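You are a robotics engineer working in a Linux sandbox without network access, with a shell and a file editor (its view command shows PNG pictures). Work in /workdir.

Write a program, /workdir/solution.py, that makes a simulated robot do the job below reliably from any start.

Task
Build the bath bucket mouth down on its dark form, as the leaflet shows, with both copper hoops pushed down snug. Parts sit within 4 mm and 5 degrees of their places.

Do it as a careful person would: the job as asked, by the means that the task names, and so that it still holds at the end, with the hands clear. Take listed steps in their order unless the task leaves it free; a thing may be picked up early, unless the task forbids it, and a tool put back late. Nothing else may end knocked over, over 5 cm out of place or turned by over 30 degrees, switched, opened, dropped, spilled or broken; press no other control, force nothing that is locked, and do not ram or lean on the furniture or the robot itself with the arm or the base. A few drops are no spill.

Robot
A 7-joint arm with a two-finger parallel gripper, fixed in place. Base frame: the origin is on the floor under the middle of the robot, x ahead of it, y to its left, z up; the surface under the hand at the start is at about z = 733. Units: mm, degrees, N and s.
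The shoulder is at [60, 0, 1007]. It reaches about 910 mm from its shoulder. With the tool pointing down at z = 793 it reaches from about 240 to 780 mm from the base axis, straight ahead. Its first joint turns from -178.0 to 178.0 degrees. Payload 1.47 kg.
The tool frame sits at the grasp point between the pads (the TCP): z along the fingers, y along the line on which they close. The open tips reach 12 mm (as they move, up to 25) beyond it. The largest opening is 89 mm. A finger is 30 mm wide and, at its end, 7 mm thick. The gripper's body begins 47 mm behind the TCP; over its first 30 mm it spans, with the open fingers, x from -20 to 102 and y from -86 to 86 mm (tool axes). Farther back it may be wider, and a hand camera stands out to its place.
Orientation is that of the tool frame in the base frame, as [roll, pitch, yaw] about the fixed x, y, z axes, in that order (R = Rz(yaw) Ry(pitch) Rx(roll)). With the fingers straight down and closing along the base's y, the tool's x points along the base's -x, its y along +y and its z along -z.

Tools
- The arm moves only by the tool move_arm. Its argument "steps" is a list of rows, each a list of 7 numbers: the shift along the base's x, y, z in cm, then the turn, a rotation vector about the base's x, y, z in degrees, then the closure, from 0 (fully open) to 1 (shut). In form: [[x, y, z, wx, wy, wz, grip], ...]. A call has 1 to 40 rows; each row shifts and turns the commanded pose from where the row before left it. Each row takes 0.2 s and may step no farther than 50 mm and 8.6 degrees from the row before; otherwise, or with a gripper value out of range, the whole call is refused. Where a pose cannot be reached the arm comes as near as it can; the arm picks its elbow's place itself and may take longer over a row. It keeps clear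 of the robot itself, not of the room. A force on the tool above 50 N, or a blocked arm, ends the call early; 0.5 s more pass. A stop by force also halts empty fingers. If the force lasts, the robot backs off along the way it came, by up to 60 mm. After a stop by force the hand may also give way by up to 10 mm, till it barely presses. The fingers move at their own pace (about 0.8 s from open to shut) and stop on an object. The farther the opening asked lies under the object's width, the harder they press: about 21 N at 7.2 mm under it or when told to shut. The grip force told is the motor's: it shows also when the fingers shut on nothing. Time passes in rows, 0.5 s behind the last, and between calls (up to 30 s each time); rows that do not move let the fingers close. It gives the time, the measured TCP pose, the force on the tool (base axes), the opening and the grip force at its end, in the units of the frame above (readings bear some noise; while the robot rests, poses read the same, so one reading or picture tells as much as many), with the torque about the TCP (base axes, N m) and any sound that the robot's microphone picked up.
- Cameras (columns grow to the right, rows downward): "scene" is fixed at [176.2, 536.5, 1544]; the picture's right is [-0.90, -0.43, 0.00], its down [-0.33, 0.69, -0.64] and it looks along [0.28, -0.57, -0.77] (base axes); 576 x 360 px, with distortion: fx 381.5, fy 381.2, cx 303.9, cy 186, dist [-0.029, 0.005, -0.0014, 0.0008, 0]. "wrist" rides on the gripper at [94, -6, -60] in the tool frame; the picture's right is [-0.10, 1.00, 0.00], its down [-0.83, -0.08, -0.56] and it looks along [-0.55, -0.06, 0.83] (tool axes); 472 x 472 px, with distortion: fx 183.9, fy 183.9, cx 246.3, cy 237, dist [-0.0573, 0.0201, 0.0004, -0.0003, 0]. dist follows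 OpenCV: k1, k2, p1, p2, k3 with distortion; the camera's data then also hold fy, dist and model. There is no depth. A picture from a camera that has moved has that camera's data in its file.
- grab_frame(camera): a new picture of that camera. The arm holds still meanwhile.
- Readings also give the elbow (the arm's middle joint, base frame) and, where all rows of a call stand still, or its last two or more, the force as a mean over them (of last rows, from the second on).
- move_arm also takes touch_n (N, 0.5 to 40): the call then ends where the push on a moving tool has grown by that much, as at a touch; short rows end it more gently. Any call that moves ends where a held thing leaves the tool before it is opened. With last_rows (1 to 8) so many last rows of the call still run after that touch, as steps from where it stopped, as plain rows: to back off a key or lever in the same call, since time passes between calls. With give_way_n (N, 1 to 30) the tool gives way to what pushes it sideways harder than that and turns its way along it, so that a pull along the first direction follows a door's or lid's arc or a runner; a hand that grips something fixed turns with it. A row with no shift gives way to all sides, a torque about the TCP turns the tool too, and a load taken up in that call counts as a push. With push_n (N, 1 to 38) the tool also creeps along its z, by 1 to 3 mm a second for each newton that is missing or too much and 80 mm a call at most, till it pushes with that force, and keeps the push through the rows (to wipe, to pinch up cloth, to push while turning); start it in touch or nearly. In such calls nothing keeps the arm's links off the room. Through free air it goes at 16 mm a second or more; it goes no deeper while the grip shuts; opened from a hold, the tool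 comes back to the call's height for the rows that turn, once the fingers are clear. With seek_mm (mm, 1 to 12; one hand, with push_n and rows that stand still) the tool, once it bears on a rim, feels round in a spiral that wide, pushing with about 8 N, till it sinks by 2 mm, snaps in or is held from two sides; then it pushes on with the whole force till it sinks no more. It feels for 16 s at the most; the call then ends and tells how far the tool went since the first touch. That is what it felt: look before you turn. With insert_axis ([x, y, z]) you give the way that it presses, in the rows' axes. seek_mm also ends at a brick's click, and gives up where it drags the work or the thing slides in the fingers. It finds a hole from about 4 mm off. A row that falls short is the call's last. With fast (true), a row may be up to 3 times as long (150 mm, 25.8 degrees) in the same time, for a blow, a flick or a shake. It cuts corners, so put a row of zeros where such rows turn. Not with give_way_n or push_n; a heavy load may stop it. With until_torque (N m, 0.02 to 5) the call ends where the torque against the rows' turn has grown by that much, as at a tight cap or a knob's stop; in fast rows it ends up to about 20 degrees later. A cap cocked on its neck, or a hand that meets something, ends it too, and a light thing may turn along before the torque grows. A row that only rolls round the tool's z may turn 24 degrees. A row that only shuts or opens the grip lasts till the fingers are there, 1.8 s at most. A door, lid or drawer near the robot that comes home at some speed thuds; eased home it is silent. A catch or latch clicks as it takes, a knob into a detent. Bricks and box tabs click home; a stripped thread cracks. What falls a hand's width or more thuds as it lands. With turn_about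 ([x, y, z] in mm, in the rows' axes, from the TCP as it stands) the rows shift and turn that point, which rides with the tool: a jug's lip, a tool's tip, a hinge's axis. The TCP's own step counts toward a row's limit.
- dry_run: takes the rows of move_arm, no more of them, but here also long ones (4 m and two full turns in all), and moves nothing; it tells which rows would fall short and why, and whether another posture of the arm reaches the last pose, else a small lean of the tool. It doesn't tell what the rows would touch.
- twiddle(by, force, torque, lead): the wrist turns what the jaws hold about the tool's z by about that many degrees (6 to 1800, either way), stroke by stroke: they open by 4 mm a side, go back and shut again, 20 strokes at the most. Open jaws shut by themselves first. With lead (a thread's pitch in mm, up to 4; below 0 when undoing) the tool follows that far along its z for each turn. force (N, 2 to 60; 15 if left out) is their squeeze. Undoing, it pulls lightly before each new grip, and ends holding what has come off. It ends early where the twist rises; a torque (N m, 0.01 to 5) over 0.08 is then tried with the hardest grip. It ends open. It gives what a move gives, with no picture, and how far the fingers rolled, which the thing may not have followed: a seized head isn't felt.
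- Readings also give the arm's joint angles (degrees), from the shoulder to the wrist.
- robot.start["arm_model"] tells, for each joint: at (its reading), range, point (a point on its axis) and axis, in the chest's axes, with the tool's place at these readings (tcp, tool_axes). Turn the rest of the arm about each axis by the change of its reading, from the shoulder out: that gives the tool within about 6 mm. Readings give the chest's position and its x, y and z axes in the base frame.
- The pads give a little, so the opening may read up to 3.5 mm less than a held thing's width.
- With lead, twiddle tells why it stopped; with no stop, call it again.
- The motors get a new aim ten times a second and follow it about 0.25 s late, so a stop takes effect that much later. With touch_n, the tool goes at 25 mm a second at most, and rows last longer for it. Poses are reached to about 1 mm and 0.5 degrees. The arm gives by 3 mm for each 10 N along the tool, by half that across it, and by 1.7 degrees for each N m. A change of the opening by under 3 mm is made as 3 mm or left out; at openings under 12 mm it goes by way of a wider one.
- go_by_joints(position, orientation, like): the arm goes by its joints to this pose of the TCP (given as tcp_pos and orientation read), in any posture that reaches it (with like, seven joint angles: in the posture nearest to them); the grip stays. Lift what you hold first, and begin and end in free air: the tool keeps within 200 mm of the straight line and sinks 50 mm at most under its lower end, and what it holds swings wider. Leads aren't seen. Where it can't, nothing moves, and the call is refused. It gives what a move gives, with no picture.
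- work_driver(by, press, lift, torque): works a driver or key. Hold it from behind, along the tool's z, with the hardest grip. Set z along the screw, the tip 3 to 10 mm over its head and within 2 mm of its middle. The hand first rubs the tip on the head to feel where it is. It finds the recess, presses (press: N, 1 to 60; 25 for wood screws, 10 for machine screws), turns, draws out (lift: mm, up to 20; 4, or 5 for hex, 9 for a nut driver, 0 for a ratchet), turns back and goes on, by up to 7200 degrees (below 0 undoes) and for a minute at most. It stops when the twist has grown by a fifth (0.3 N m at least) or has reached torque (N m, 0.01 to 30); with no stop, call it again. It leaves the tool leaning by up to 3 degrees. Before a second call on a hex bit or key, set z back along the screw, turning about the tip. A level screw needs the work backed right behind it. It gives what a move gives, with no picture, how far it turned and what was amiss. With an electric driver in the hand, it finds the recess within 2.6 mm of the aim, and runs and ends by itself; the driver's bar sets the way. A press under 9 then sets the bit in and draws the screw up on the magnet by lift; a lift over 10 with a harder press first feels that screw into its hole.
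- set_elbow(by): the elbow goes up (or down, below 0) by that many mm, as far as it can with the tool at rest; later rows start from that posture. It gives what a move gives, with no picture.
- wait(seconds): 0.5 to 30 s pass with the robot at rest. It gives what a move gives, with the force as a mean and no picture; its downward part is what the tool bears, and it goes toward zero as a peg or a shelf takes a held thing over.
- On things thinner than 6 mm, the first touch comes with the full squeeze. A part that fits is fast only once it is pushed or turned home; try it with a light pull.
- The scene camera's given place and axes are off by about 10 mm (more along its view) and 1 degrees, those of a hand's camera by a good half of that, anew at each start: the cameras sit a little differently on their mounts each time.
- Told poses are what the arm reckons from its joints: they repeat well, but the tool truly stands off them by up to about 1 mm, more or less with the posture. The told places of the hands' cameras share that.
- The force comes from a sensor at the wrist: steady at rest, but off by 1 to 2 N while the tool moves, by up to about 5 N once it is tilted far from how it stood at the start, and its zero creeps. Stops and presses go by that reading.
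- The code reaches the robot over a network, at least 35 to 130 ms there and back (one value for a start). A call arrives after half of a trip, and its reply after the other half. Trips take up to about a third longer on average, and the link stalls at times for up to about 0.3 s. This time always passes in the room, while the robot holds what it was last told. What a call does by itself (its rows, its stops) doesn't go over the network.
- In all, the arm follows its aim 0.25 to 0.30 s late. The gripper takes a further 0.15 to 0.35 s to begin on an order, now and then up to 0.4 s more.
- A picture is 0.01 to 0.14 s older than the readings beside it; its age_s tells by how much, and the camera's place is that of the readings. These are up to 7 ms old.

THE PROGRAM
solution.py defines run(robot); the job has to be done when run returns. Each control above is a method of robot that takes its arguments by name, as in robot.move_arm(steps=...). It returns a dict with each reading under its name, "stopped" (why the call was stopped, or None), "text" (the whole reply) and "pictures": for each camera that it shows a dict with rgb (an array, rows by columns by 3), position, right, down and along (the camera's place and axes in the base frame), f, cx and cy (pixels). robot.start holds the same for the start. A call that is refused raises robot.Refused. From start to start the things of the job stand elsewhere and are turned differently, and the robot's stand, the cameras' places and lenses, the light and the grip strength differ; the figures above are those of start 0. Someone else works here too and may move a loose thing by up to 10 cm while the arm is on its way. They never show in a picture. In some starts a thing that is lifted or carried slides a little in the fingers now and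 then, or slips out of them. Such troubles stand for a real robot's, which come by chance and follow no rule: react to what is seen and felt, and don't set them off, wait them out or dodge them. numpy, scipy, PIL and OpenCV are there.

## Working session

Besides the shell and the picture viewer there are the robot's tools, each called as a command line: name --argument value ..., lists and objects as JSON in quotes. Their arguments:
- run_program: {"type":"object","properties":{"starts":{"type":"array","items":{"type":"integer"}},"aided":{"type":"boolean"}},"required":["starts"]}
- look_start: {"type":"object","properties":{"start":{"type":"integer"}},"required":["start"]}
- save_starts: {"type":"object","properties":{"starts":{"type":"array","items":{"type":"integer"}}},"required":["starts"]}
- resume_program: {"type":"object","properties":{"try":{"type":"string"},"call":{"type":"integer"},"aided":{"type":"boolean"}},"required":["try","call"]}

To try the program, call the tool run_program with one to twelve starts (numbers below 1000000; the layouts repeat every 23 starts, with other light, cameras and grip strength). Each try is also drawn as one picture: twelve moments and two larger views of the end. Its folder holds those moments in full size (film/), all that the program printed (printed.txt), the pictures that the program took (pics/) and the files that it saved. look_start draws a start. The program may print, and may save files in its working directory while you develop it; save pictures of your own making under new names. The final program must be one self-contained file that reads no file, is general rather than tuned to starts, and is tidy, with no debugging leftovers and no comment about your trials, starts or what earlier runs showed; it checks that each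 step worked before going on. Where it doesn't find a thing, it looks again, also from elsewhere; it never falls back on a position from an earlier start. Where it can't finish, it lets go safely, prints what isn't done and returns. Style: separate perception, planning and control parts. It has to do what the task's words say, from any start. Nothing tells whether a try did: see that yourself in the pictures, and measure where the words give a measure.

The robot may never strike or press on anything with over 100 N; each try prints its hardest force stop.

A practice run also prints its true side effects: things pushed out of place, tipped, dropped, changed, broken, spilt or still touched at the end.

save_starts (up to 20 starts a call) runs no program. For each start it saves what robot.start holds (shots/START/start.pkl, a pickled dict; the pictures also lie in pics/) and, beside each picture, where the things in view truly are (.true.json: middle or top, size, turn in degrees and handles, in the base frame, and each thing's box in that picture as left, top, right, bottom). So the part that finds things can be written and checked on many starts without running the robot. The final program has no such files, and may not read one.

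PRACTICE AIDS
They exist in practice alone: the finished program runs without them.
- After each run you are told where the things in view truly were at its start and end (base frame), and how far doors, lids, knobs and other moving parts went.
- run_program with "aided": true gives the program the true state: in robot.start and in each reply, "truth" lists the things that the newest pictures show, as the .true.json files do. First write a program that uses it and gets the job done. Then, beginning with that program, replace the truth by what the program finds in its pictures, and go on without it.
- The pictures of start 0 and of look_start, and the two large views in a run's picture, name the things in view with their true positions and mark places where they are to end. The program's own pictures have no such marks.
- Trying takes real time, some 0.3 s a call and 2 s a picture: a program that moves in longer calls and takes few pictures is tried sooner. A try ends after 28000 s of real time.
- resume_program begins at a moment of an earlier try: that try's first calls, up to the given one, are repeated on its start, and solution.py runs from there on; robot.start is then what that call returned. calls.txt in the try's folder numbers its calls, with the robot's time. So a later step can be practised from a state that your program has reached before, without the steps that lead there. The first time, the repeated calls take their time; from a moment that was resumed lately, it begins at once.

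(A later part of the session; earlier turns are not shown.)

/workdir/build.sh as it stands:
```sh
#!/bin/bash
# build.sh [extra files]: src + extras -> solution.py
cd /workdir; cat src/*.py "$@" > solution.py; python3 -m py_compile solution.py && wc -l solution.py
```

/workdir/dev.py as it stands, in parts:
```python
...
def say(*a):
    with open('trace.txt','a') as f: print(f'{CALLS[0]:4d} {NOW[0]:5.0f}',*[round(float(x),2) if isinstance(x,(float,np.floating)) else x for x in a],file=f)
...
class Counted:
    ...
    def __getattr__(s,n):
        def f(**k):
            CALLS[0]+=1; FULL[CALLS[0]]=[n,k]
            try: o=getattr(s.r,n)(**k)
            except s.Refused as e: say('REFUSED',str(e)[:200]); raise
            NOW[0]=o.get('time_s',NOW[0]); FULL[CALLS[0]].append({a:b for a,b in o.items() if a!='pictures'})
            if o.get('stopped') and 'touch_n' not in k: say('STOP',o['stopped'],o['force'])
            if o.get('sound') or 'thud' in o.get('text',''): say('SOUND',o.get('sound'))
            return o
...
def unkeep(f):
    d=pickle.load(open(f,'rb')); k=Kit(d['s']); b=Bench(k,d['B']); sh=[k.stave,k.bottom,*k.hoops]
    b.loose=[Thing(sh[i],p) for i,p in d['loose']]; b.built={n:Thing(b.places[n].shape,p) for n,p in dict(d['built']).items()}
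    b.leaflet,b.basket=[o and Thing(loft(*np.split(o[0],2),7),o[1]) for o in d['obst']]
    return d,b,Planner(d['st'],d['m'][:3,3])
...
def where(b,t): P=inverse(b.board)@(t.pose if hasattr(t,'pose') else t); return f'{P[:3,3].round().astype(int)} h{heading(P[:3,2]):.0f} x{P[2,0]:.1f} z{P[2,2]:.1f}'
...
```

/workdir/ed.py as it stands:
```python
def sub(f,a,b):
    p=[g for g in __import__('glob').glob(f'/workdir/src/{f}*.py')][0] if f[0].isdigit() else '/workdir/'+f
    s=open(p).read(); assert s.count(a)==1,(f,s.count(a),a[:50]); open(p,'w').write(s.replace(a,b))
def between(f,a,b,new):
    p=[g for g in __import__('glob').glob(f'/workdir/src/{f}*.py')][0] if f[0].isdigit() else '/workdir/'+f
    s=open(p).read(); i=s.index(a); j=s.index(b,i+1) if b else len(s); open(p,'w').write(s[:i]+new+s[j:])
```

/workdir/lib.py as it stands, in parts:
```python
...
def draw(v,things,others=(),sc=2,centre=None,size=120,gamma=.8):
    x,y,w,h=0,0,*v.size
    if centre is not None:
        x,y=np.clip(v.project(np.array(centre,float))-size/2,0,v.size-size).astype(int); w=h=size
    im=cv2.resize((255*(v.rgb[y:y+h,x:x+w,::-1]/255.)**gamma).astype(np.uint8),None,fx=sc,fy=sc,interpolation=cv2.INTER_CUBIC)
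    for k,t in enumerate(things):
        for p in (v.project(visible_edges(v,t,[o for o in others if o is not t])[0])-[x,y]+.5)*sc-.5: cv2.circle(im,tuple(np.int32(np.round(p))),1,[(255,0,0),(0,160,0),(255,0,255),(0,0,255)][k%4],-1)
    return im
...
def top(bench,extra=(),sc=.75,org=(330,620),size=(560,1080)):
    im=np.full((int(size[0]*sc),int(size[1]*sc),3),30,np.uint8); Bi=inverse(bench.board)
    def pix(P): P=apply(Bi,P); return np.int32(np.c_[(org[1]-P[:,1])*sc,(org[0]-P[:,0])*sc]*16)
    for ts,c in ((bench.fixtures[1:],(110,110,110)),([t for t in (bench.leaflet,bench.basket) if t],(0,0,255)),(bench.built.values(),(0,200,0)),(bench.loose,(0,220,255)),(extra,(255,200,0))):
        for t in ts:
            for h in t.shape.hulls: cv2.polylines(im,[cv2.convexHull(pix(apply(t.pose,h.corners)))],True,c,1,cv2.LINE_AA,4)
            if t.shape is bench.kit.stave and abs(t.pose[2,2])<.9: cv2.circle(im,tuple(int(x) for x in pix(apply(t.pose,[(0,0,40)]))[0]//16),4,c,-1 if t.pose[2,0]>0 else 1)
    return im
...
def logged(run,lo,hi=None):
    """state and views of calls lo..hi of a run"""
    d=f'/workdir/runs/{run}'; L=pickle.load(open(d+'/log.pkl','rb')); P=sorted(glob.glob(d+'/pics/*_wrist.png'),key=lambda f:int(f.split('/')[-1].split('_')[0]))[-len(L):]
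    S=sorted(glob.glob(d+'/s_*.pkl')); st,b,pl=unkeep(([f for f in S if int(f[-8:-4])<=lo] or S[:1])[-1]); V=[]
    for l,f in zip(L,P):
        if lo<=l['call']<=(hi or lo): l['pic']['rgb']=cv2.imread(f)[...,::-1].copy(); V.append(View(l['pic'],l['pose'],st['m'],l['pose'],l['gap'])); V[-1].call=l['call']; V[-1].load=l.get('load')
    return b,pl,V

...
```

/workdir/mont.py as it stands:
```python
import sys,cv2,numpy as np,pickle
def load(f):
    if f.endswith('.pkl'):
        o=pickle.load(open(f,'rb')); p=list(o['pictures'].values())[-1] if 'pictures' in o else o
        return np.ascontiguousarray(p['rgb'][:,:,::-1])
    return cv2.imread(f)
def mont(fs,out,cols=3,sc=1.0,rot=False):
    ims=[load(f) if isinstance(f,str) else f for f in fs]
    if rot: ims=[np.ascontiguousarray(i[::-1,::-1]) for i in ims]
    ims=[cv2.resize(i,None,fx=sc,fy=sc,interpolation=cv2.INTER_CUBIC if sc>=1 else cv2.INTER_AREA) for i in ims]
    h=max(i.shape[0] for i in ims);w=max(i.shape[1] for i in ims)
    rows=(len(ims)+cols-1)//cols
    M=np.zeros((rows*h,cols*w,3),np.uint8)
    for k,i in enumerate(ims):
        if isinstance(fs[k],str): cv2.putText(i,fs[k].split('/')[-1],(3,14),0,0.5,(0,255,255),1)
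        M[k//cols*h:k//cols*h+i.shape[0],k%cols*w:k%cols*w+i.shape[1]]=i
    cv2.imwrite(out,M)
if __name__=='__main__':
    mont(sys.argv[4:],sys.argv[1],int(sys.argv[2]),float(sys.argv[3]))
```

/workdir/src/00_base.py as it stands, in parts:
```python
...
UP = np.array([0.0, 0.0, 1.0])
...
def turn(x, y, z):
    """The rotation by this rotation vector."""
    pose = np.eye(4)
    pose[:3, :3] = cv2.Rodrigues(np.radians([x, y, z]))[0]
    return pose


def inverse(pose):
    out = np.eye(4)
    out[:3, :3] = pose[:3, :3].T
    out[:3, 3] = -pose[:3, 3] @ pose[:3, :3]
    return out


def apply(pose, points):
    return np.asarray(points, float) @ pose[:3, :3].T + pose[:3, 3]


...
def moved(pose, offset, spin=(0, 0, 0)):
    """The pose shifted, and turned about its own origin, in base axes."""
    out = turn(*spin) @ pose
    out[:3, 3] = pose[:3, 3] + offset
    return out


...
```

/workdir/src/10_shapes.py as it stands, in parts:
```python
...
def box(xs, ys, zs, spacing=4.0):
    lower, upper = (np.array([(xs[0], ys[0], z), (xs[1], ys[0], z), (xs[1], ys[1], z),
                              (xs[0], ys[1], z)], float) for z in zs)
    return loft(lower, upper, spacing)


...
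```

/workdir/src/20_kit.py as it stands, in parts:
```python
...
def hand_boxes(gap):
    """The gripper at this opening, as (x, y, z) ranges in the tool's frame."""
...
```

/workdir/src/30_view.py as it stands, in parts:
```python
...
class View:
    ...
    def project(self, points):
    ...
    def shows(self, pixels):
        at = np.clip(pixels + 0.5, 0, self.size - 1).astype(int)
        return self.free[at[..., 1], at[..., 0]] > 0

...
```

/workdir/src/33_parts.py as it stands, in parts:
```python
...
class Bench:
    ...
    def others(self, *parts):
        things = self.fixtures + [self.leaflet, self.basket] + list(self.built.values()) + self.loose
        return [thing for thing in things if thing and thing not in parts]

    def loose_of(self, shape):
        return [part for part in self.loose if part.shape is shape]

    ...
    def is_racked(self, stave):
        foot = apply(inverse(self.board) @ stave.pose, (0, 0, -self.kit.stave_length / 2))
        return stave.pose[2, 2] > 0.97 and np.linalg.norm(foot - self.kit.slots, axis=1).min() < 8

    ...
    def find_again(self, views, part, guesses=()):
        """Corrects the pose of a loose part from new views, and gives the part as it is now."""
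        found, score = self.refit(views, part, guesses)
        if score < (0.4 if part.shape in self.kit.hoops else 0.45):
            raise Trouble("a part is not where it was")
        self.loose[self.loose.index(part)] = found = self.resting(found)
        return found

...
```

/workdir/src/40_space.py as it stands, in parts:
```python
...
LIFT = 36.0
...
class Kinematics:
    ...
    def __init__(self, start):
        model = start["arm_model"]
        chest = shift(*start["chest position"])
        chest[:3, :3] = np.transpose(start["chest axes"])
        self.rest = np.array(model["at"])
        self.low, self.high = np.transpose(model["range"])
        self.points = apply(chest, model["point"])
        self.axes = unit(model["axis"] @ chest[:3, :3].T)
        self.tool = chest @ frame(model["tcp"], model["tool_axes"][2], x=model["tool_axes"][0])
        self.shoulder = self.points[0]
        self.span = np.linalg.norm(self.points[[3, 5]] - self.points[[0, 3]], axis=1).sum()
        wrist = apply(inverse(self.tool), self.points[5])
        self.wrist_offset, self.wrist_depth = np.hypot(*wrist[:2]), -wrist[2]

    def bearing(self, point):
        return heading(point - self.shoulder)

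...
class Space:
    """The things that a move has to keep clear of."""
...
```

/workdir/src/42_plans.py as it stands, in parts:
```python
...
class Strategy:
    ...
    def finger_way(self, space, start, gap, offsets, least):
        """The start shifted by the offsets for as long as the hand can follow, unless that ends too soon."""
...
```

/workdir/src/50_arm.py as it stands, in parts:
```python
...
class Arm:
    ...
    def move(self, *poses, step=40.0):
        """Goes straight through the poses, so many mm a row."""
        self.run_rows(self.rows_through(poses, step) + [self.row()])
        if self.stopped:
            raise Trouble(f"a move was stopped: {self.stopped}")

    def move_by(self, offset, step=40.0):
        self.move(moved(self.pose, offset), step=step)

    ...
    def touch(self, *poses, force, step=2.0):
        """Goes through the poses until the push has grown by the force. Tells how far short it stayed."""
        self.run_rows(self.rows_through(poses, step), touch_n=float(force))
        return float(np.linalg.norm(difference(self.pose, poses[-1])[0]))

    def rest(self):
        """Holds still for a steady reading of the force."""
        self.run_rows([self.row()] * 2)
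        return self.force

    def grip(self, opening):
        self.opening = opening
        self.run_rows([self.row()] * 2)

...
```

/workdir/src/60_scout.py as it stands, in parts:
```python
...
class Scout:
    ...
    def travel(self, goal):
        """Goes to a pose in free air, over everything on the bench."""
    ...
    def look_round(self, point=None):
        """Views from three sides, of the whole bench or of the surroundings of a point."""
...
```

View /workdir/v/p.png

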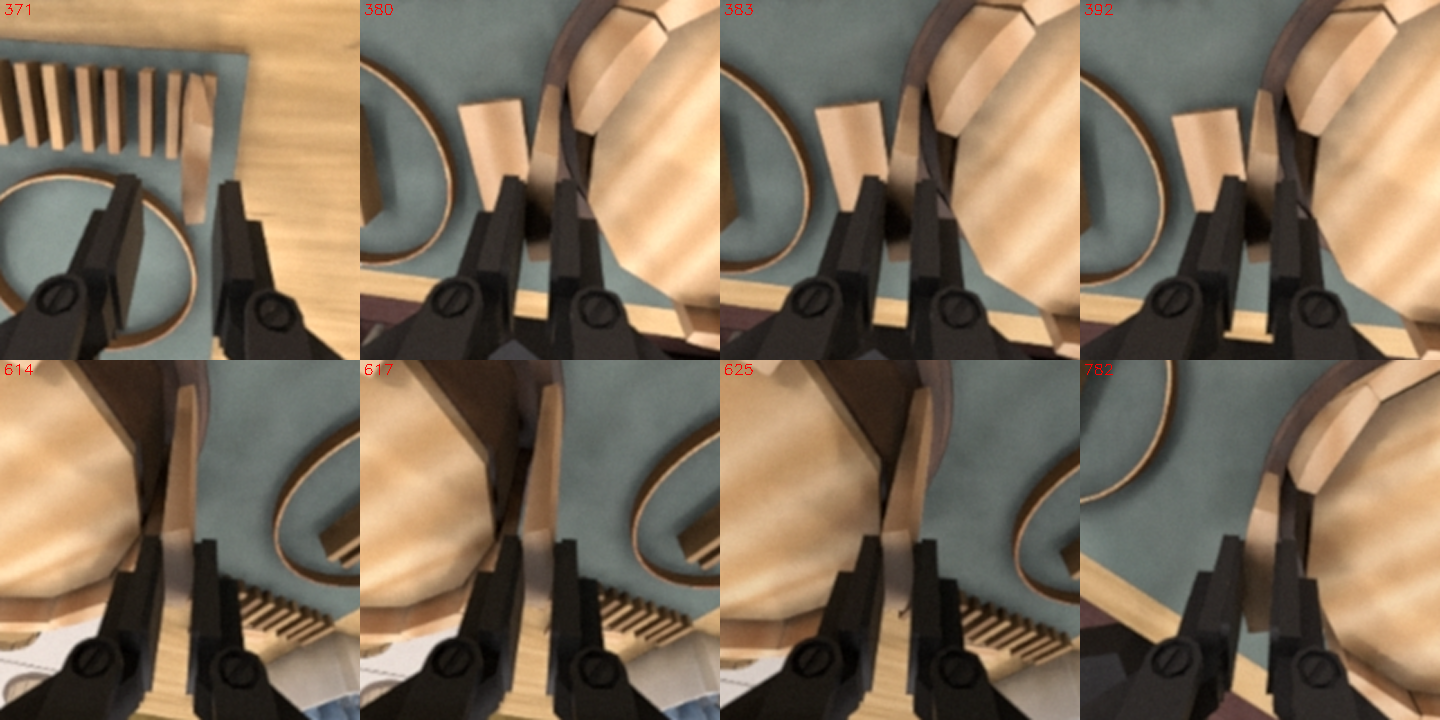

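```bash
cd /workdir && for s in 81 90 89 79; do echo == $s; grep -v "  load\|band\|touch\|board\|review\|seen\|STEP\|picked\|STOP\|REFUSED" runs/039_start$s/trace.txt | grep -v "c0 ->" | sed "s/'\[ *-[0-9]* *-*[0-9]* *[0-9]*\] h-*[0-9]* x-*0.0 z1.0',*//g" | cut -c1-150 | awk '/no stave/{n++} n<3 || /pick|push/' | tail -n +3; done
```

```text
== 81
 210   314 TROUBLE a move was stopped: stopped in row 7: the held thing left the tool; the commanded pose is now the measured one
 274   381 survey 4 [  '[ 158 -115   20] h54 x0.6 z-0.2', '[184 324   0] h118 x-1.0 z0.1'] 11
 441   643  push [184 324   0] h118 x-1.0 z0.1 -> [202 264   0] h149 x-1.0 z0.1 lean 20 g0
 461   674  push [184 324   0] h118 x-1.0 z0.1 -> [202 263   0] h149 x-1.0 z0.1 lean 20 g0
 488   724  pick [202 294  -3] h127 x-1.0 z-0.0 c23 -> [  93 -290   30] h-180 x-1.0 z0.0
 503   760  pick [  93 -290   26] h180 x-1.0 z-0.0 c8 -> [ 108 -367   52] h90 x0.0 z1.0
 567   856 TROUBLE no stave that can be gripped is in sight
 632   961 survey 12 [  '[ 158 -115   20] h55 x0.6 z-0.2'] 3
 632   961 TROUBLE no stave that can be gripped is in sight
 696  1057 survey 12 [  '[ 158 -115   20] h55 x0.6 z-0.2'] 3
== 90
 132   186 survey 0 ['[-56 255  75] h-90 x-0.0 z0.0',   '[-104 -126    5] h111 x1.0 z0.0', '[  65 -267   49] h-3 x0.2 z1.0', '[196 288  -3] h12 x-1.0 
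 224   342  pick [102 343  49] h-91 x0.1 z1.0 c10 -> [-71 -44  60] h30 x0.1 z1.0
 309   467 SOUND None
 309   467 TROUBLE a move was stopped: stopped in row 7: the held thing left the tool; the commanded pose is now the measured one
 373   533 survey 5 [  '[-105 -126    5] h111 x1.0 z0.0', '[  65 -267   49] h-2 x0.2 z1.0', '[ 34 221  22] h-162 x0.2 z-0.0', '[196 288  -3] h11 x-1.0
 433   649 TROUBLE a move was stopped: stopped in row 1: the held thing left the tool; the commanded pose is now the measured one
 497   717 survey 7 [  '[-105 -126    5] h111 x1.0 z0.0', '[  65 -267   49] h-2 x0.2 z1.0', '[ 34 221  22] h-162 x0.2 z-0.0', '[196 288  -3] h12 x-1.0
 527   788 TROUBLE a part is not where it was
 592   856 survey 8 [  '[-105 -126    5] h111 x1.0 z0.0', '[  74 -266   28] h-5 x0.9 z0.5', '[ 34 221  22] h-162 x0.2 z-0.0', '[196 288  -3] h11 x-1.0
 592   856  pick [  74 -266   28] h-5 x0.9 z0.5 c8 -> [102 313  49] h90 x0.0 z1.0
 621   931  pick [102 312  48] h90 x0.0 z1.0 c10 -> [71 44 60] h-150 x0.1 z1.0
 649   970  pick [ 102 -305   24] h90 x1.0 z-0.0 c8 -> [ 102 -350   49] h-90 x0.0 z1.0
 681  1020  pick [ 102 -352   49] h-90 x0.1 z1.0 c10 -> [40 74 60] h-120 x0.1 z1.0
 720  1084  pick [ 102 -237   24] h-90 x1.0 z0.0 c8 -> [ 102 -350   49] h-90 x0.0 z1.0
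 750  1126  pick [ 102 -353   49] h-93 x0.1 z1.0 c10 -> [-2 84 60] h-90 x0.1 z1.0
 770  1155  pick [196 288  -3] h11 x-1.0 z-0.0 c5 -> [ 102 -237   29] h-90 x-1.0 z0.0
 777  1164  pick [196 288  -3] h12 x-1.0 z-0.0 c8 -> [ 102 -237   29] h-90 x-1.0 z0.0
 793  1193  pick [ 102 -236   24] h-90 x-1.0 z0.0 c12 -> [ 102 -346   49] h90 x0.0 z1.0
 841  1264 TROUBLE no stave that can be gripped is in sight
 906  1335 survey 12 [  '[ 34 221  22] h-162 x0.2 z-0.0'] 3
 906  1335 TROUBLE no stave that can be gripped is in sight
 970  1432 survey 12 [  '[ 34 221  22] h-162 x0.2 z-0.0'] 3
== 89
 134   204 TROUBLE the fingers met something on their way in
 199   280 survey 1 [  '[  74 -122    5] h50 x1.0 z-0.0', '[225 403  -3] h-8 x1.0 z-0.0', '[ -54 -158    5] h164 x-1.0 z0.0', '[ 122 -174   51] h-90 x
 199   280  pick [  74 -122    5] h50 x1.0 z-0.0 c22 -> [ -60 -330   11] h-90 x1.0 z0.0
 209   324 TROUBLE the part is not between the fingers
 210   325 TROUBLE a move was stopped: stopped in row 3: the held thing left the tool; the commanded pose is now the measured one
 275   405 survey 1 [  '[225 403  -3] h-8 x1.0 z-0.0', '[  74 -123    5] h50 x1.0 z-0.0', '[ -54 -158    5] h164 x-1.0 z0.0', '[ 122 -174   51] h-89 x
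 275   405  push [  74 -123    5] h50 x1.0 z-0.0 -> [  61 -138    5] h50 x1.0 z-0.0 lean 0 g0
 294   458  push [  74 -123    5] h50 x1.0 z-0.0 -> [  61 -138    5] h50 x1.0 z-0.0 lean 0 g0
 512   786  pick [ -54 -158    5] h164 x-1.0 z0.0 c8 -> [ 106 -360   51] h90 x0.0 z1.0
 577   884  pick [  63 -136    6] h50 x1.0 z-0.0 c10 -> [ 106 -246   30] h-90 x1.0 z0.0
 597   916  pick [ 106 -246   25] h-90 x1.0 z-0.0 c6 -> [ 106 -167   51] h90 x0.0 z1.0
 630   966  pick [ 106 -164   51] h89 x0.1 z1.0 c10 -> [-2 87 62] h-90 x0.1 z1.0
 685  1053  pick [106 246  25] h90 x-1.0 z-0.0 c8 -> [ 106 -171   51] h-90 x0.0 z1.0
 733  1126  push [225 403  -3] h-8 x1.0 z-0.0 -> [300 381  -3] h31 x1.0 z-0.0 lean 34 g0
 753  1156  push [225 403  -3] h-8 x1.0 z0.0 -> [300 381  -3] h31 x1.0 z0.0 lean 34 g0
 780  1198  push [273 396  -3] h1 x1.0 z-0.0 -> [319 384  -3] h25 x1.0 z-0.0 lean 27 g0
 807  1248  push [313 392  -3] h9 x1.0 z-0.0 -> [344 386  -3] h25 x1.0 z-0.0 lean 34 g0
 834  1294 TROUBLE no stave that can be gripped is in sight
 898  1371 survey 12 [  '[341 394  -3] h15 x1.0 z-0.0'] 3
 898  1371 TROUBLE no stave that can be gripped is in sight
 962  1472 survey 12 [  '[341 394  -3] h15 x1.0 z-0.0'] 3
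== 79
 365   520  push [212 291  -3] h-62 x1.0 z-0.0 -> [241 296  -3] h-95 x1.0 z-0.0 lean 34 g44
 385   556  push [212 290  -3] h-62 x1.0 z-0.0 -> [241 296  -3] h-95 x1.0 z-0.0 lean 34 g44
 412   612  push [250 301  -3] h-88 x1.0 z0.0 -> [235 362  -3] h-119 x1.0 z0.0 lean 27 g0
 439   657  push [163 222   3] h-96 x1.0 z0.0 -> [170 282   3] h-96 x1.0 z0.0 lean 10 g0
 458   698  push [164 222   3] h-96 x1.0 z0.0 -> [170 282   3] h-96 x1.0 z0.0 lean 10 g0
 485   751  push [174 279  -2] h-92 x1.0 z0.0 -> [184 249  -2] h-108 x1.0 z0.0 lean 20 g0
 512   794  push [178 248  -3] h-95 x1.0 z0.0 -> [187 348  -3] h-95 x1.0 z0.0 lean 10 g0
 539   840  pick [186 348  -3] h-94 x1.0 z-0.0 c32 -> [ 109 -372   52] h-90 x0.0 z1.0
 582   914 TROUBLE no stave that can be gripped is in sight
 647   994 survey 12 [  '[250 352  -3] h-101 x1.0 z0.0'] 3
 647   994 TROUBLE no stave that can be gripped is in sight
 711  1094 survey 12 [  '[250 352  -3] h-101 x1.0 z0.0'] 3
 839  1298  push [250 352  -3] h-101 x1.0 z0.0 -> [231 360  -3] h-123 x1.0 z0.0 lean 41 g0
 858  1352  push [250 352  -3] h-101 x1.0 z0.0 -> [231 360  -3] h-123 x1.0 z0.0 lean 41 g0
 885  1392  pick [227 361  -3] h-118 x1.0 z0.0 c13 -> [ 109 -171   52] h90 x0.0 z1.0
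```

```bash
cd /workdir && cat > z.py <<'E'
from lib import *
# z.py RUN_start:call ... crops of the non-racked staves in the best views before the call
rows=[]
for a in sys.argv[1:]:
    run,c=a.replace('_','_start').split(':'); c=int(c)
    d,b,pl=unkeep(f'/workdir/runs/{run}/s_{c:04d}.pkl'); V=logged(run,c-66,c)[2]
    t=[t for t in b.loose_of(b.kit.stave) if not b.is_racked(t)][-1]
    V=sorted([v for v in V if v.shows(v.project(t.corners)).all()],key=lambda v:np.linalg.norm(v.eye-t.centre))[:3]
    rows.append(np.hstack([draw(v,[t] if k==0 else [],b.others(t),sc=2,centre=t.centre,size=150) for k,v in enumerate(V)]+[top(b,sc=.5,org=(420,620),size=(600,1080))]))
    print(a,'shoulder',apply(inverse(b.board),pl.kinematics.shoulder).round(),'r',np.linalg.norm((t.centre-pl.kinematics.shoulder)[:2]).round())
cv2.imwrite('v/p.png',np.vstack(rows))
E
python z.py 039_81:632 039_90:906 039_89:898 039_79:647
```

```text
039_81:632 shoulder [-500.    2.  260.] r 668.0
039_90:906 shoulder [-522.  -44.  264.] r 616.0
039_89:898 shoulder [-439.  -38.  274.] r 891.0
039_79:647 shoulder [-498.  -75.  266.] r 861.0
```

View /workdir/v/p.png

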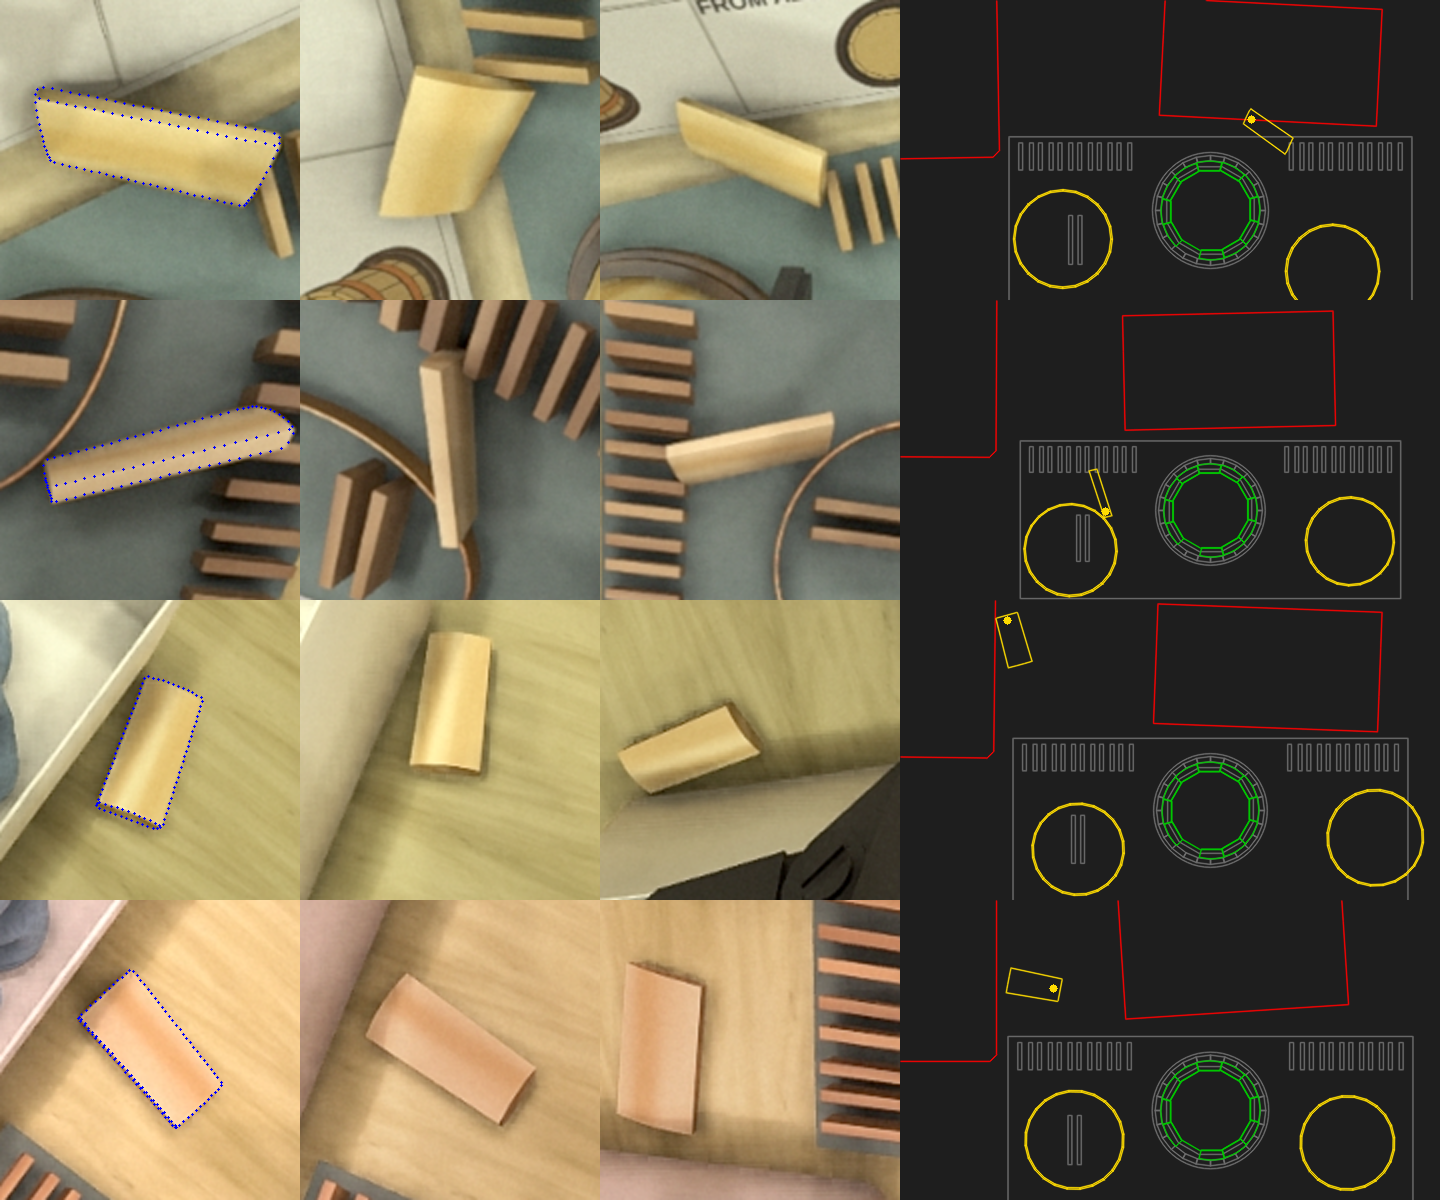

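```bash
cd /workdir; sed -n '/^def fingertip/,$p' src/20_kit.py; sed -n '/^class Bench/,/def refit/p' src/33_parts.py; cat > x1.py <<'E'
def main(w):
    b,pl,arm,S=w.bench,w.planner,w.arm,w.strategy; t=b.loose_of(b.kit.stave)[0]
    fingers=np.vstack([box(*r).corners for r in hand_boxes(0)[0:6:5]])
    for off,twists in (((-50,-30,0),(0,180)),((-40,-40,0),(90,-90)),((0,-50,0),(0,180))):
        space=Space(b.others(t)); top=t.centre+b.kit.stave_thickness/2*UP; br=w.kinematics.bearing(top); off=b.board[:3,:3]@off
        for lean,aside,twist in itertools.product((0,20,35,45,55,62),(0,30,-30),twists):
            pose=turn(0,0,br+aside)@turn(0,-lean,0)@turn(180,0,0)@turn(0,0,twist); P=apply(pose,fingers); pose=moved(pose,top-P[P[:,2]<P[:,2].min()+.5].mean(0))
            way=S.finger_way(space,pose,0,[off*k/10 for k in range(11)],11)
            if len(way)==11: break
        else: print('none'); continue
        arm.grip(0); w.travel(moved(pose,LIFT*UP)); arm.move(moved(pose,5*UP)); f0=arm.rest()
        r=arm.touch(moved(pose,-4*UP),force=3,step=.8); arm.move_by(-1.2*UP); f1=arm.force-f0; z=arm.pose[2,3]-pose[2,3]
        r2=arm.touch(moved(arm.pose,off),force=12,step=4); print(lean,aside,twist,round(z,1),f1,round(r2,1),arm.force-f0)
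        arm.move_by(20*UP); n=b.find_again(w.look_round(t.centre+off),t,[t.moved(off*k/8,s*UP) for k in range(9) for s in (0,15,-15)]); print(where(b,t),where(b,n)); t=n
E
./build.sh dev.py x1.py
```

```text
def fingertip(gap):
    """How far the tips reach beyond the TCP at this opening."""
    return float(np.sqrt(55.0 ** 2 - (gap / 2 - 9) ** 2) - 30)


def hand_boxes(gap):
    """The gripper at this opening, as (x, y, z) ranges in the tool's frame."""
    tip, pad = fingertip(gap), gap / 2
    finger = [((-15, 15), (pad, pad + 7), (tip - 12, tip)),
              ((-16, 16), (pad, pad + 13), (tip - 42, tip - 12)),
              ((-16, 16), (pad * 0.7, pad + 20), (tip - 56, tip - 42)),
              ((-16, 16), (pad * 0.4, pad + 33), (tip - 64, tip - 56)),
              ((-16, 16), (0, 52 + 0.78 * pad), (-85, tip - 64))]
    mirrored = [(xs, (-ys[1], -ys[0]), zs) for xs, ys, zs in finger]
    return finger + mirrored + [((-28, 28), (-51, 51), (-82, -46)), ((-60, 38), (-51, 51), (-175, -82))]


class Bench:
    """What is known of the things on the table. Parts are loose until they are built in."""

    def __init__(self, kit, board):
        self.kit, self.leaflet, self.basket = kit, None, None
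        self.built, self.loose, self.corrections = {}, [], collections.Counter()
        self.set_board(board)

    def set_board(self, board):
        kit, self.board = self.kit, board
        self.table_height = board[2, 3] - kit.board_thickness
        table = box((-900, 900), (-900, 900), (-200, -kit.board_thickness), spacing=100)
        self.fixtures = [Thing(table, board)] + kit.fixtures(board)
        self.places = {name: Thing(part.shape, board @ part.pose) for name, part in kit.places.items()}
        self.built = {name: self.places[name] for name in self.built}

    def others(self, *parts):
        things = self.fixtures + [self.leaflet, self.basket] + list(self.built.values()) + self.loose
        return [thing for thing in things if thing and thing not in parts]

    def loose_of(self, shape):
        return [part for part in self.loose if part.shape is shape]

    def loose_near(self, name, aside, above):
        """A loose part that stands within so many mm beside and above a place, or None."""
        place = self.places[name]
        for part in self.loose_of(place.shape):
            offset = part.centre - place.centre
            if abs(part.pose[2, 2]) > 0.95 and np.hypot(*offset[:2]) < aside and abs(offset[2]) < above:
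                return part
        return None

    def build_in(self, name, part=None):
        self.loose = [other for other in self.loose if other is not part]
        self.built[name] = self.places[name]

    def is_racked(self, stave):
        foot = apply(inverse(self.board) @ stave.pose, (0, 0, -self.kit.stave_length / 2))
        return stave.pose[2, 2] > 0.97 and np.linalg.norm(foot - self.kit.slots, axis=1).min() < 8

    def is_over_table(self, point):
        """Whether the point lies among the things that are known to stand on the table."""
        corners = np.vstack([thing.corners for thing in (self.fixtures[1], self.leaflet, self.basket) if thing])
        return cv2.pointPolygonTest(cv2.convexHull(np.float32(corners[:, :2])), tuple(point[:2]), True) > -20

    def may_rest(self, part, slack=4.5):
        """Whether the part would touch something there, and be inside nothing."""
        gap = min(separation(part, other) for other in self.others(part, self.basket, self.leaflet))
        return abs(gap) < slack and all(thing.distance(part.centre[None]) > least
                                        for thing, least in ((self.leaflet, 12), (self.basket, 0)) if thing)

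    def is_inside_others(self, stave):
        core = apply(stave.pose, list(itertools.product([0], (-15, 0, 15), range(-42, 43, 14))))
        return sum((other.distance(core) < 0).sum() for other in self.others(stave)) > 1

    def resting(self, part):
        """The part, raised out of the table or the board if it seems to be sunk into them."""
        sunk = [-min(separation(part.moved(lift * UP), other) for other in self.fixtures[:2]) for lift in (0, 1)]
        return part.moved(np.clip(sunk[0], 0, 3) * (sunk[0] - sunk[1] > 0.8) * UP)

    def settled(self, stave):
        """A lying stave as it would drop flat on the table, if nothing fixed is under it."""
        centre = np.r_[stave.centre[:2], self.table_height + self.kit.stave_thickness / 2]
        flat = Thing(stave.shape, frame(centre, stave.pose[:3, 2] * (1, 1, 0), x=stave.pose[2, 0] * UP))
        return flat if separation(flat, self.fixtures[1]) > 0 else stave

    def refit(self, views, part, guesses=()):
2399 solution.py
```

resume_program --try "039_start89" --call 897

```text
start 89: the program ran to its end; ended at 1447 s after 29 calls; force stops 0; side effects: none; picture: runs/040_start89/film.png
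truly, at the start (base frame, mm): bucket bottom middle [410.0, 358.0, 810.0], turned -174.0 degrees; bucket stave middle [583.0, 254.0, 783.0], turned 96.0 degrees; bucket stave middle [579.0, 293.0, 783.0], turned 96.0 degrees; bucket stave middle [669.0, 361.0, 729.0], turned -165.0 degrees; bucket stave middle [571.0, 369.0, 783.0], turned 96.0 degrees; bucket stave middle [568.0, 408.0, 783.0], turned 96.0 degrees; bucket stave middle [678.0, 504.0, 729.0], turned 177.0 degrees; bucket stave middle [631.0, -81.0, 783.0], turned 96.0 degrees; bucket stave middle [454.0, -82.0, 738.0], turned -37.0 degrees; bucket stave middle [622.0, -149.0, 783.0], turned -84.0 degrees; bucket stave middle [579.0, -34.0, 738.0], turned -124.0 degrees; bucket stave middle [629.0, -225.0, 783.0], turned -84.0 degrees; bucket stave middle [633.0, -264.0, 783.0], turned -84.0 degrees; large copper hoop middle [471.0, -253.0, 740.0], turned -10.0 degrees; small copper hoop middle [390.0, 337.0, 740.0], turned 172.0 degrees; bucket form middle [493.0, 81.0, 775.0], turned -84.0 degrees
truly, at the end (base frame, mm): bucket bottom middle [493.0, 82.0, 823.0], turned 36.0 degrees; bucket stave middle [459.0, 1.0, 795.0], turned -115.0 degrees; bucket stave middle [503.0, -6.0, 795.0], turned -85.0 degrees; bucket stave middle [442.0, 151.0, 795.0], turned 126.0 degrees; bucket stave middle [579.0, 91.0, 795.0], turned 6.0 degrees; bucket stave middle [423.0, 29.0, 795.0], turned -144.0 degrees; bucket stave middle [741.0, 500.0, 729.0], turned -173.0 degrees; bucket stave middle [562.0, 133.0, 795.0], turned 35.0 degrees; bucket stave middle [528.0, 161.0, 795.0], turned 65.0 degrees; bucket stave middle [545.0, 11.0, 795.0], turned -55.0 degrees; bucket stave middle [484.0, 168.0,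 795.0], turned 96.0 degrees; bucket stave middle [572.0, 46.0, 795.0], turned -24.0 degrees; bucket stave middle [406.0, 71.0, 795.0], turned -174.0 degrees; large copper hoop middle [471.0, -253.0, 740.0], turned -10.0 degrees; small copper hoop middle [390.0, 337.0, 740.0], turned 172.0 degrees; bucket form middle [493.0, 81.0, 775.0], turned -84.0 degrees
resumed 039_start75/s_0196.pkl
none
none
0 -30 180 -4.8 [-0.3  0.  -0.1] 1.3 [-0.3  0.   0.1]
EXC Trouble('a part is not where it was') [('run', 2381), ('main', 2399), ('new', 2356), ('find_again', 977)]
```

```bash
cd /workdir && grep -n -i -A8 "def drag" e5.py e6.py | cut -c1-230 | head -30; grep -n "drag(" e5.py e6.py | cut -c1-200; grep -c REFUSED runs/039_start{89,79,81,90}/trace.txt; sed -n '895,900p' runs/039_start89/calls.txt | cut -c1-80; head -2 runs/039_start89/calls.txt | cut -c1-200
```

```text
runs/039_start89/trace.txt:2
runs/039_start79/trace.txt:2
runs/039_start81/trace.txt:0
runs/039_start90/trace.txt:3
895 1370.9 s move_arm
896 1371.0 s grab_frame
897 1403.0 s go_by_joints
898 1404.1 s move_arm
899 1404.1 s grab_frame
900 1406.1 s go_by_joints
1 4.5 s go_by_joints
2 5.6 s move_arm
```

```bash
cd /workdir && grep -n -i "drag\|press" e5.py e6.py | cut -c1-260 | head -12; sed -n '/def main/,$p' e6.py | cut -c1-200 | head -30; cat runs/019*/printed.txt | cut -c1-150 | head -20
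```

```text
e5.py:33:        a.run_rows([a.row(d/8)]*8); print(a.force); a.move_by(60*UP); V=[a.look('drag')]; a.move_by(B[:3,1]*50); V.append(a.look())
e5.py:35:        print('drag',d,*difference(t.pose,n.pose),sc); t=n
def main(robot):
    w=resume(robot,'014_start9/state.pkl'); a=w.arm; b=w.bench; kit=b.kit; pl=w.planner; B=b.board
    def near(x,y): return min(b.loose_of(kit.stave),key=lambda t:np.linalg.norm(t.centre-apply(B,(x,y,0))))
    def see(t,*ts):
        V=[w.look_from(w.viewpoint(t.centre+UP*150+d*B[:3,0],0,15)) for d in (-40,40)]
        return max((fit_stave(V,x,b.others()) for x in (t,*ts)),key=lambda r:r[1])
    def spins(t):
        a.grip(0); sg=1
        for along,edge,lean,fl in ((0,0,0,90),(0,0,30,0),(0,0,30,90),(33,0,30,90),(42,0,30,0),(42,90,30,0),(38,90,30,90),(42,45,30,45)):
            sp=Space(b.others()); ok=None
            for az,flip,e in itertools.product((0,180),(fl,fl+180),(1,-1)):
                p=t.top(apply(t.pose,(0,0,e*along)))
                C=shift(*p)@turn(0,0,heading(t.pose[:3,2])+90+edge+az)@turn(0,180-lean,0)@turn(0,0,flip)
                tips=apply(C,[(x,y,fingertip(0)) for x in (-15,15) for y in (-7,7)]); C=moved(C,p-tips[tips[:,2]<tips[:,2].min()+.5].mean(0))
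                g=t.moved(sg*20*np.array([0,1,0]),sg*35*UP); E=g.pose@inverse(t.pose)@C
                way=[moved(C,40*UP),C,E,moved(E,40*UP)]
                if pl.arm_is_clear(sp,pl.kinematics.follow(way)) and pl.is_clear(sp,way,0,margin=2): ok=1; break
            if not ok: print('skip',along,edge,lean); continue
            w.travel(way[0]); a.move(moved(C,4*UP)); a.touch(moved(C,-5*UP),3,1); C=a.pose
            a.run_rows([a.row()]*3+a.rows_through([P@inverse(t.pose)@C for P in between(t.pose,g.pose,4,3)],10),push_n=4,insert_axis=[0,0,-1]); f2=a.force; a.move_by(40*UP)
            n,sc=see(t,*[Thing(t.shape,P) for P in between(t.pose,g.pose,8,20)],t.moved(g.centre-t.centre)); D=difference(t.pose,n.pose); print(along,edge,lean,fl,f2,sg*D[0].round(),(sg*D[1][2]).round
        return t
    def carry(t,x,y):
        b.loose.remove(t); sp=Space(b.others()); print(t.pose[2,0])
        g=next(grasps(pl,sp,t,side_grips(kit,t,(0,-14,14),(0,15,30,-15,-30)))); a.grip(g.opening); w.travel(g.before); a.settle(g.pose,10); a.grip(0); a.move_by(40*UP,10); print(g.grip.cost,a.gap)
        P=frame(apply(B,(x,y,-3)),t.pose[:3,2]*(1,1,0),x=UP*t.pose[2,0]); w.travel(moved(P@inverse(t.pose)@g.pose,30*UP)); a.touch(moved(a.pose,-30*UP),3,4); a.grip(g.opening); a.move_by(30*UP)
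        return see(Thing(t.shape,P))[0]
    t=spins(carry(near(0,420),-20,500))
    for roll,tilt,along in ((0,22,30),(4,22,30),(8,0,0),(8,35,18),(12,0,0)):
        sp=Space(b.others()); t=t.moved(-sp.clearance(t)*UP)
-0.9882106564420763
0.0 45.6
0 0 0 90 [-1.8 -0.9  3.2] [ 0.  2. -1.] 2.0 0.68
0 0 30 0 [ 0.8 -0.1  3.5] [1. 2. 0.] 1.0 0.65
0 0 30 90 [ 0.2 -0.3  1.5] [1. 0. 1.] 0.0 0.63
33 0 30 90 [ 0.6 -1.4  3.8] [-0.  0.  0.] 0.0 0.66
42 0 30 0 [-1.5 -1.   4.5] [ 0.  1. -0.] 0.0 0.67
42 90 30 0 [ 0.3 -1.1  4.2] [ 0. -2. -0.] -3.0 0.69
38 90 30 90 [-2.2 -1.2  4.7] [-0. -2. -0.] -3.0 0.66
42 45 30 45 [ 0.4 -0.5  3.6] [0. 0. 0.] 0.0 0.65
roll 0 22 43.2 43.9 0.65 [ 3.1  1.1 -0.5] [-0.7 -1.5 -3.1]
skip 4
skip 8
skip 8
skip 12
0.9998952337094941
0.0 45.1
0.9999500521379074
0.0 45.6
0 0 0 90 [-1.1 -1.9  4. ] [-0.  0.  0.] 0.0 0.59
```

```bash
cd /workdir && python - <<'E'
from ed import *
sub('dev.py','''except s.Refused as e: say('REFUSED',str(e)[:200]); raise''','''except s.Refused as e: CALLS[0]-=1; raise''')
E
cat > e14.py <<'E'
import glob,re,sys,numpy as np
def P(s): w=re.findall(r'-?\d+\.?\d*',s); return np.array([float(w[0]),float(w[1])]),float(w[3]),float(w[4])
for f in sorted(glob.glob(f'runs/{sys.argv[1]}*/trace.txt')):
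    cur=None; prev=''
    for l in open(f):
        if ' push ' in l: cur=l; stop=''
        if 'touch 7' in l and 'stopped' in l: stop='STOP'+l.split()[4]
        if '  seen' in l and cur:
            a,b=cur.split('push')[1].split('->'); (p,h,x),(q,g,_)=P(a),P(b); r,k,_=P('['+l.split('[')[-1])
            if np.linalg.norm(r-p)>4 or int(l.split()[0])-int(cur.split()[0])>23:
                R=np.array([[np.cos(np.radians(h)),np.sin(np.radians(h))],[-np.sin(np.radians(h)),np.cos(np.radians(h))]]); W=lambda a:int((a+180)%360-180)
                print(f[5:8],f[14:16],cur.split()[0],p.astype(int),int(h),'ud'[x<0],'plan',(R@(q-p)).round().astype(int),W(g-h),'real',(R@(r-p)).round().astype(int),W(k-h),' '.join(cur.split()[-2:]),stop)
            cur=None
E
python e14.py 03
```

```text
032 3/ 432 [148 403] -10 d plan [-61  -1] 0 real [-61   4] 0 10 g0 
032 5/ 467 [181 301] 105 d plan [ 23 -42] 57 real [ 29 -52] 55 27 g0 
032 5/ 494 [224 343] 160 d plan [-2 10] 12 real [-3 11] 8 27 g0 
035 27 453 [ 19 471] 128 u plan [30 11] -15 real [32  3] -2 20 g0 
035 27 480 [ -3 494] 126 u plan [ -3 -20] -22 real [  0 -32] -5 20 g0 
035 27 507 [ 23 513] 121 u plan [ 4 20] -22 real [-2 39] 1 27 g0 
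035 33 385 [212 291] -62 u plan [-22  42] 55 real [-26  51] 42 48 g0 
035 33 412 [245 338] -20 u plan [  4 -20] 22 real [  3 -28] 11 41 g0 
035 33 522 [163 223] -96 u plan [-76  10] 39 real [-38   5] 4 20 g0 
035 33 549 [172 260] -92 d plan [15  7] -8 real [15  6] -180 20 g0 
035 33 665 [177 244] -94 u plan [-100    1] 0 real [-100    4] -2 10 g0 
036 35 409 [184 324] 118 d plan [-62  13] 31 real [-45   2] 13 20 g44 
036 40 455 [156 384] 150 d plan [99  0] 0 real [96 -1] 5 27 g0 
036 41 872 [ 131 -380] 2 d plan [40  0] 0 real [ 22 -10] -3 10 g0 STOP22.13
036 41 1000 [168 323] 82 d plan [40  0] 0 real [39 -3] -3 20 g0 
036 41 1027 [176 361] 79 d plan [ -4 -20] -23 real [ -4 -19] -20 48 g44 
036 43 292 [  74 -122] 50 u plan [-21   0] 0 real [-1 -1] 0 0 g0 STOP19.75
036 43 319 [  74 -123] 50 u plan [-20   0] 0 real [-15   1] 0 0 g0 STOP8.32
036 43 844 [225 403] -8 u plan [ 77 -10] 39 real [53 -1] 12 34 g0 STOP36.19
036 43 870 [277 395] 4 u plan [ 45 -13] 24 real [38 -6] 8 27 g0 
036 43 897 [315 392] 12 u plan [  4 -20] 22 real [  6 -26] 14 41 g0 
036 45 477 [181 298] 110 d plan [-15   6] 8 real [-16  -1] 0 20 g44 
036 45 628 [192 290] 122 d plan [-20   0] 0 real [-21   0] 0 0 g0 
038 49 432 [147 402] -10 d plan [-60   0] 0 real [-60   4] -2 10 g0 
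038 56 385 [212 291] -62 u plan [-22  44] 55 real [-25  51] 43 48 g0 
038 56 412 [245 337] -19 u plan [  3 -19] 22 real [  2 -28] 11 41 g0 
038 56 522 [163 222] -96 u plan [-78  11] 39 real [-21   3] 8 20 g0 
038 56 548 [168 243] -88 u plan [-46  13] 23 real [-37  17] -1 10 g0 
038 56 575 [184 281] -89 u plan [14  7] -8 real [14  3] -1 20 g0 
039 74 558 [241 340] 123 d plan [-16  36] 46 real [-18  38] 33 48 g0 
039 76 619 [181 346] 154 d plan [-30  10] 16 real [-17   0] 2 34 g44 
039 79 385 [212 290] -62 u plan [ 8 28] -33 real [ 8 39] -26 34 g44 
039 79 412 [250 301] -88 u plan [-61 -13] -31 real [-51   2] -13 27 g0 
039 79 458 [164 222] -96 u plan [-60   0] 0 real [-58   4] 4 10 g0 
039 79 485 [174 279] -92 u plan [30 11] -16 real [31  5] -3 20 g0 
039 79 512 [178 248] -95 u plan [-100    0] 0 real [-100   -1] 1 10 g0 
039 79 858 [250 352] -101 u plan [ -4 -20] -22 real [ -4 -24] -17 41 g0 
039 81 461 [184 324] 118 d plan [-62  13] 31 real [-35  -2] 9 20 g0 
039 87 502 [168 323] 82 d plan [40  1] 0 real [40 -2] -3 20 g0 
039 87 529 [176 362] 79 d plan [ -4 -20] -23 real [ -5 -19] -20 48 g44 
039 89 294 [  74 -123] 50 u plan [-20   0] 0 real [-17   0] 0 0 g0 
039 89 753 [225 403] -8 u plan [ 77 -11] 39 real [49  0] 9 34 g0 STOP36.26
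039 89 780 [273 396] 1 u plan [ 46 -13] 24 real [40 -5] 8 27 g0 
039 89 807 [313 392] 9 u plan [ 30 -11] 16 real [28 -2] 6 34 g0 
039 91 813 [181 298] 110 d plan [-14  -7] -7 real [-14   0] -5 10 g0 
```

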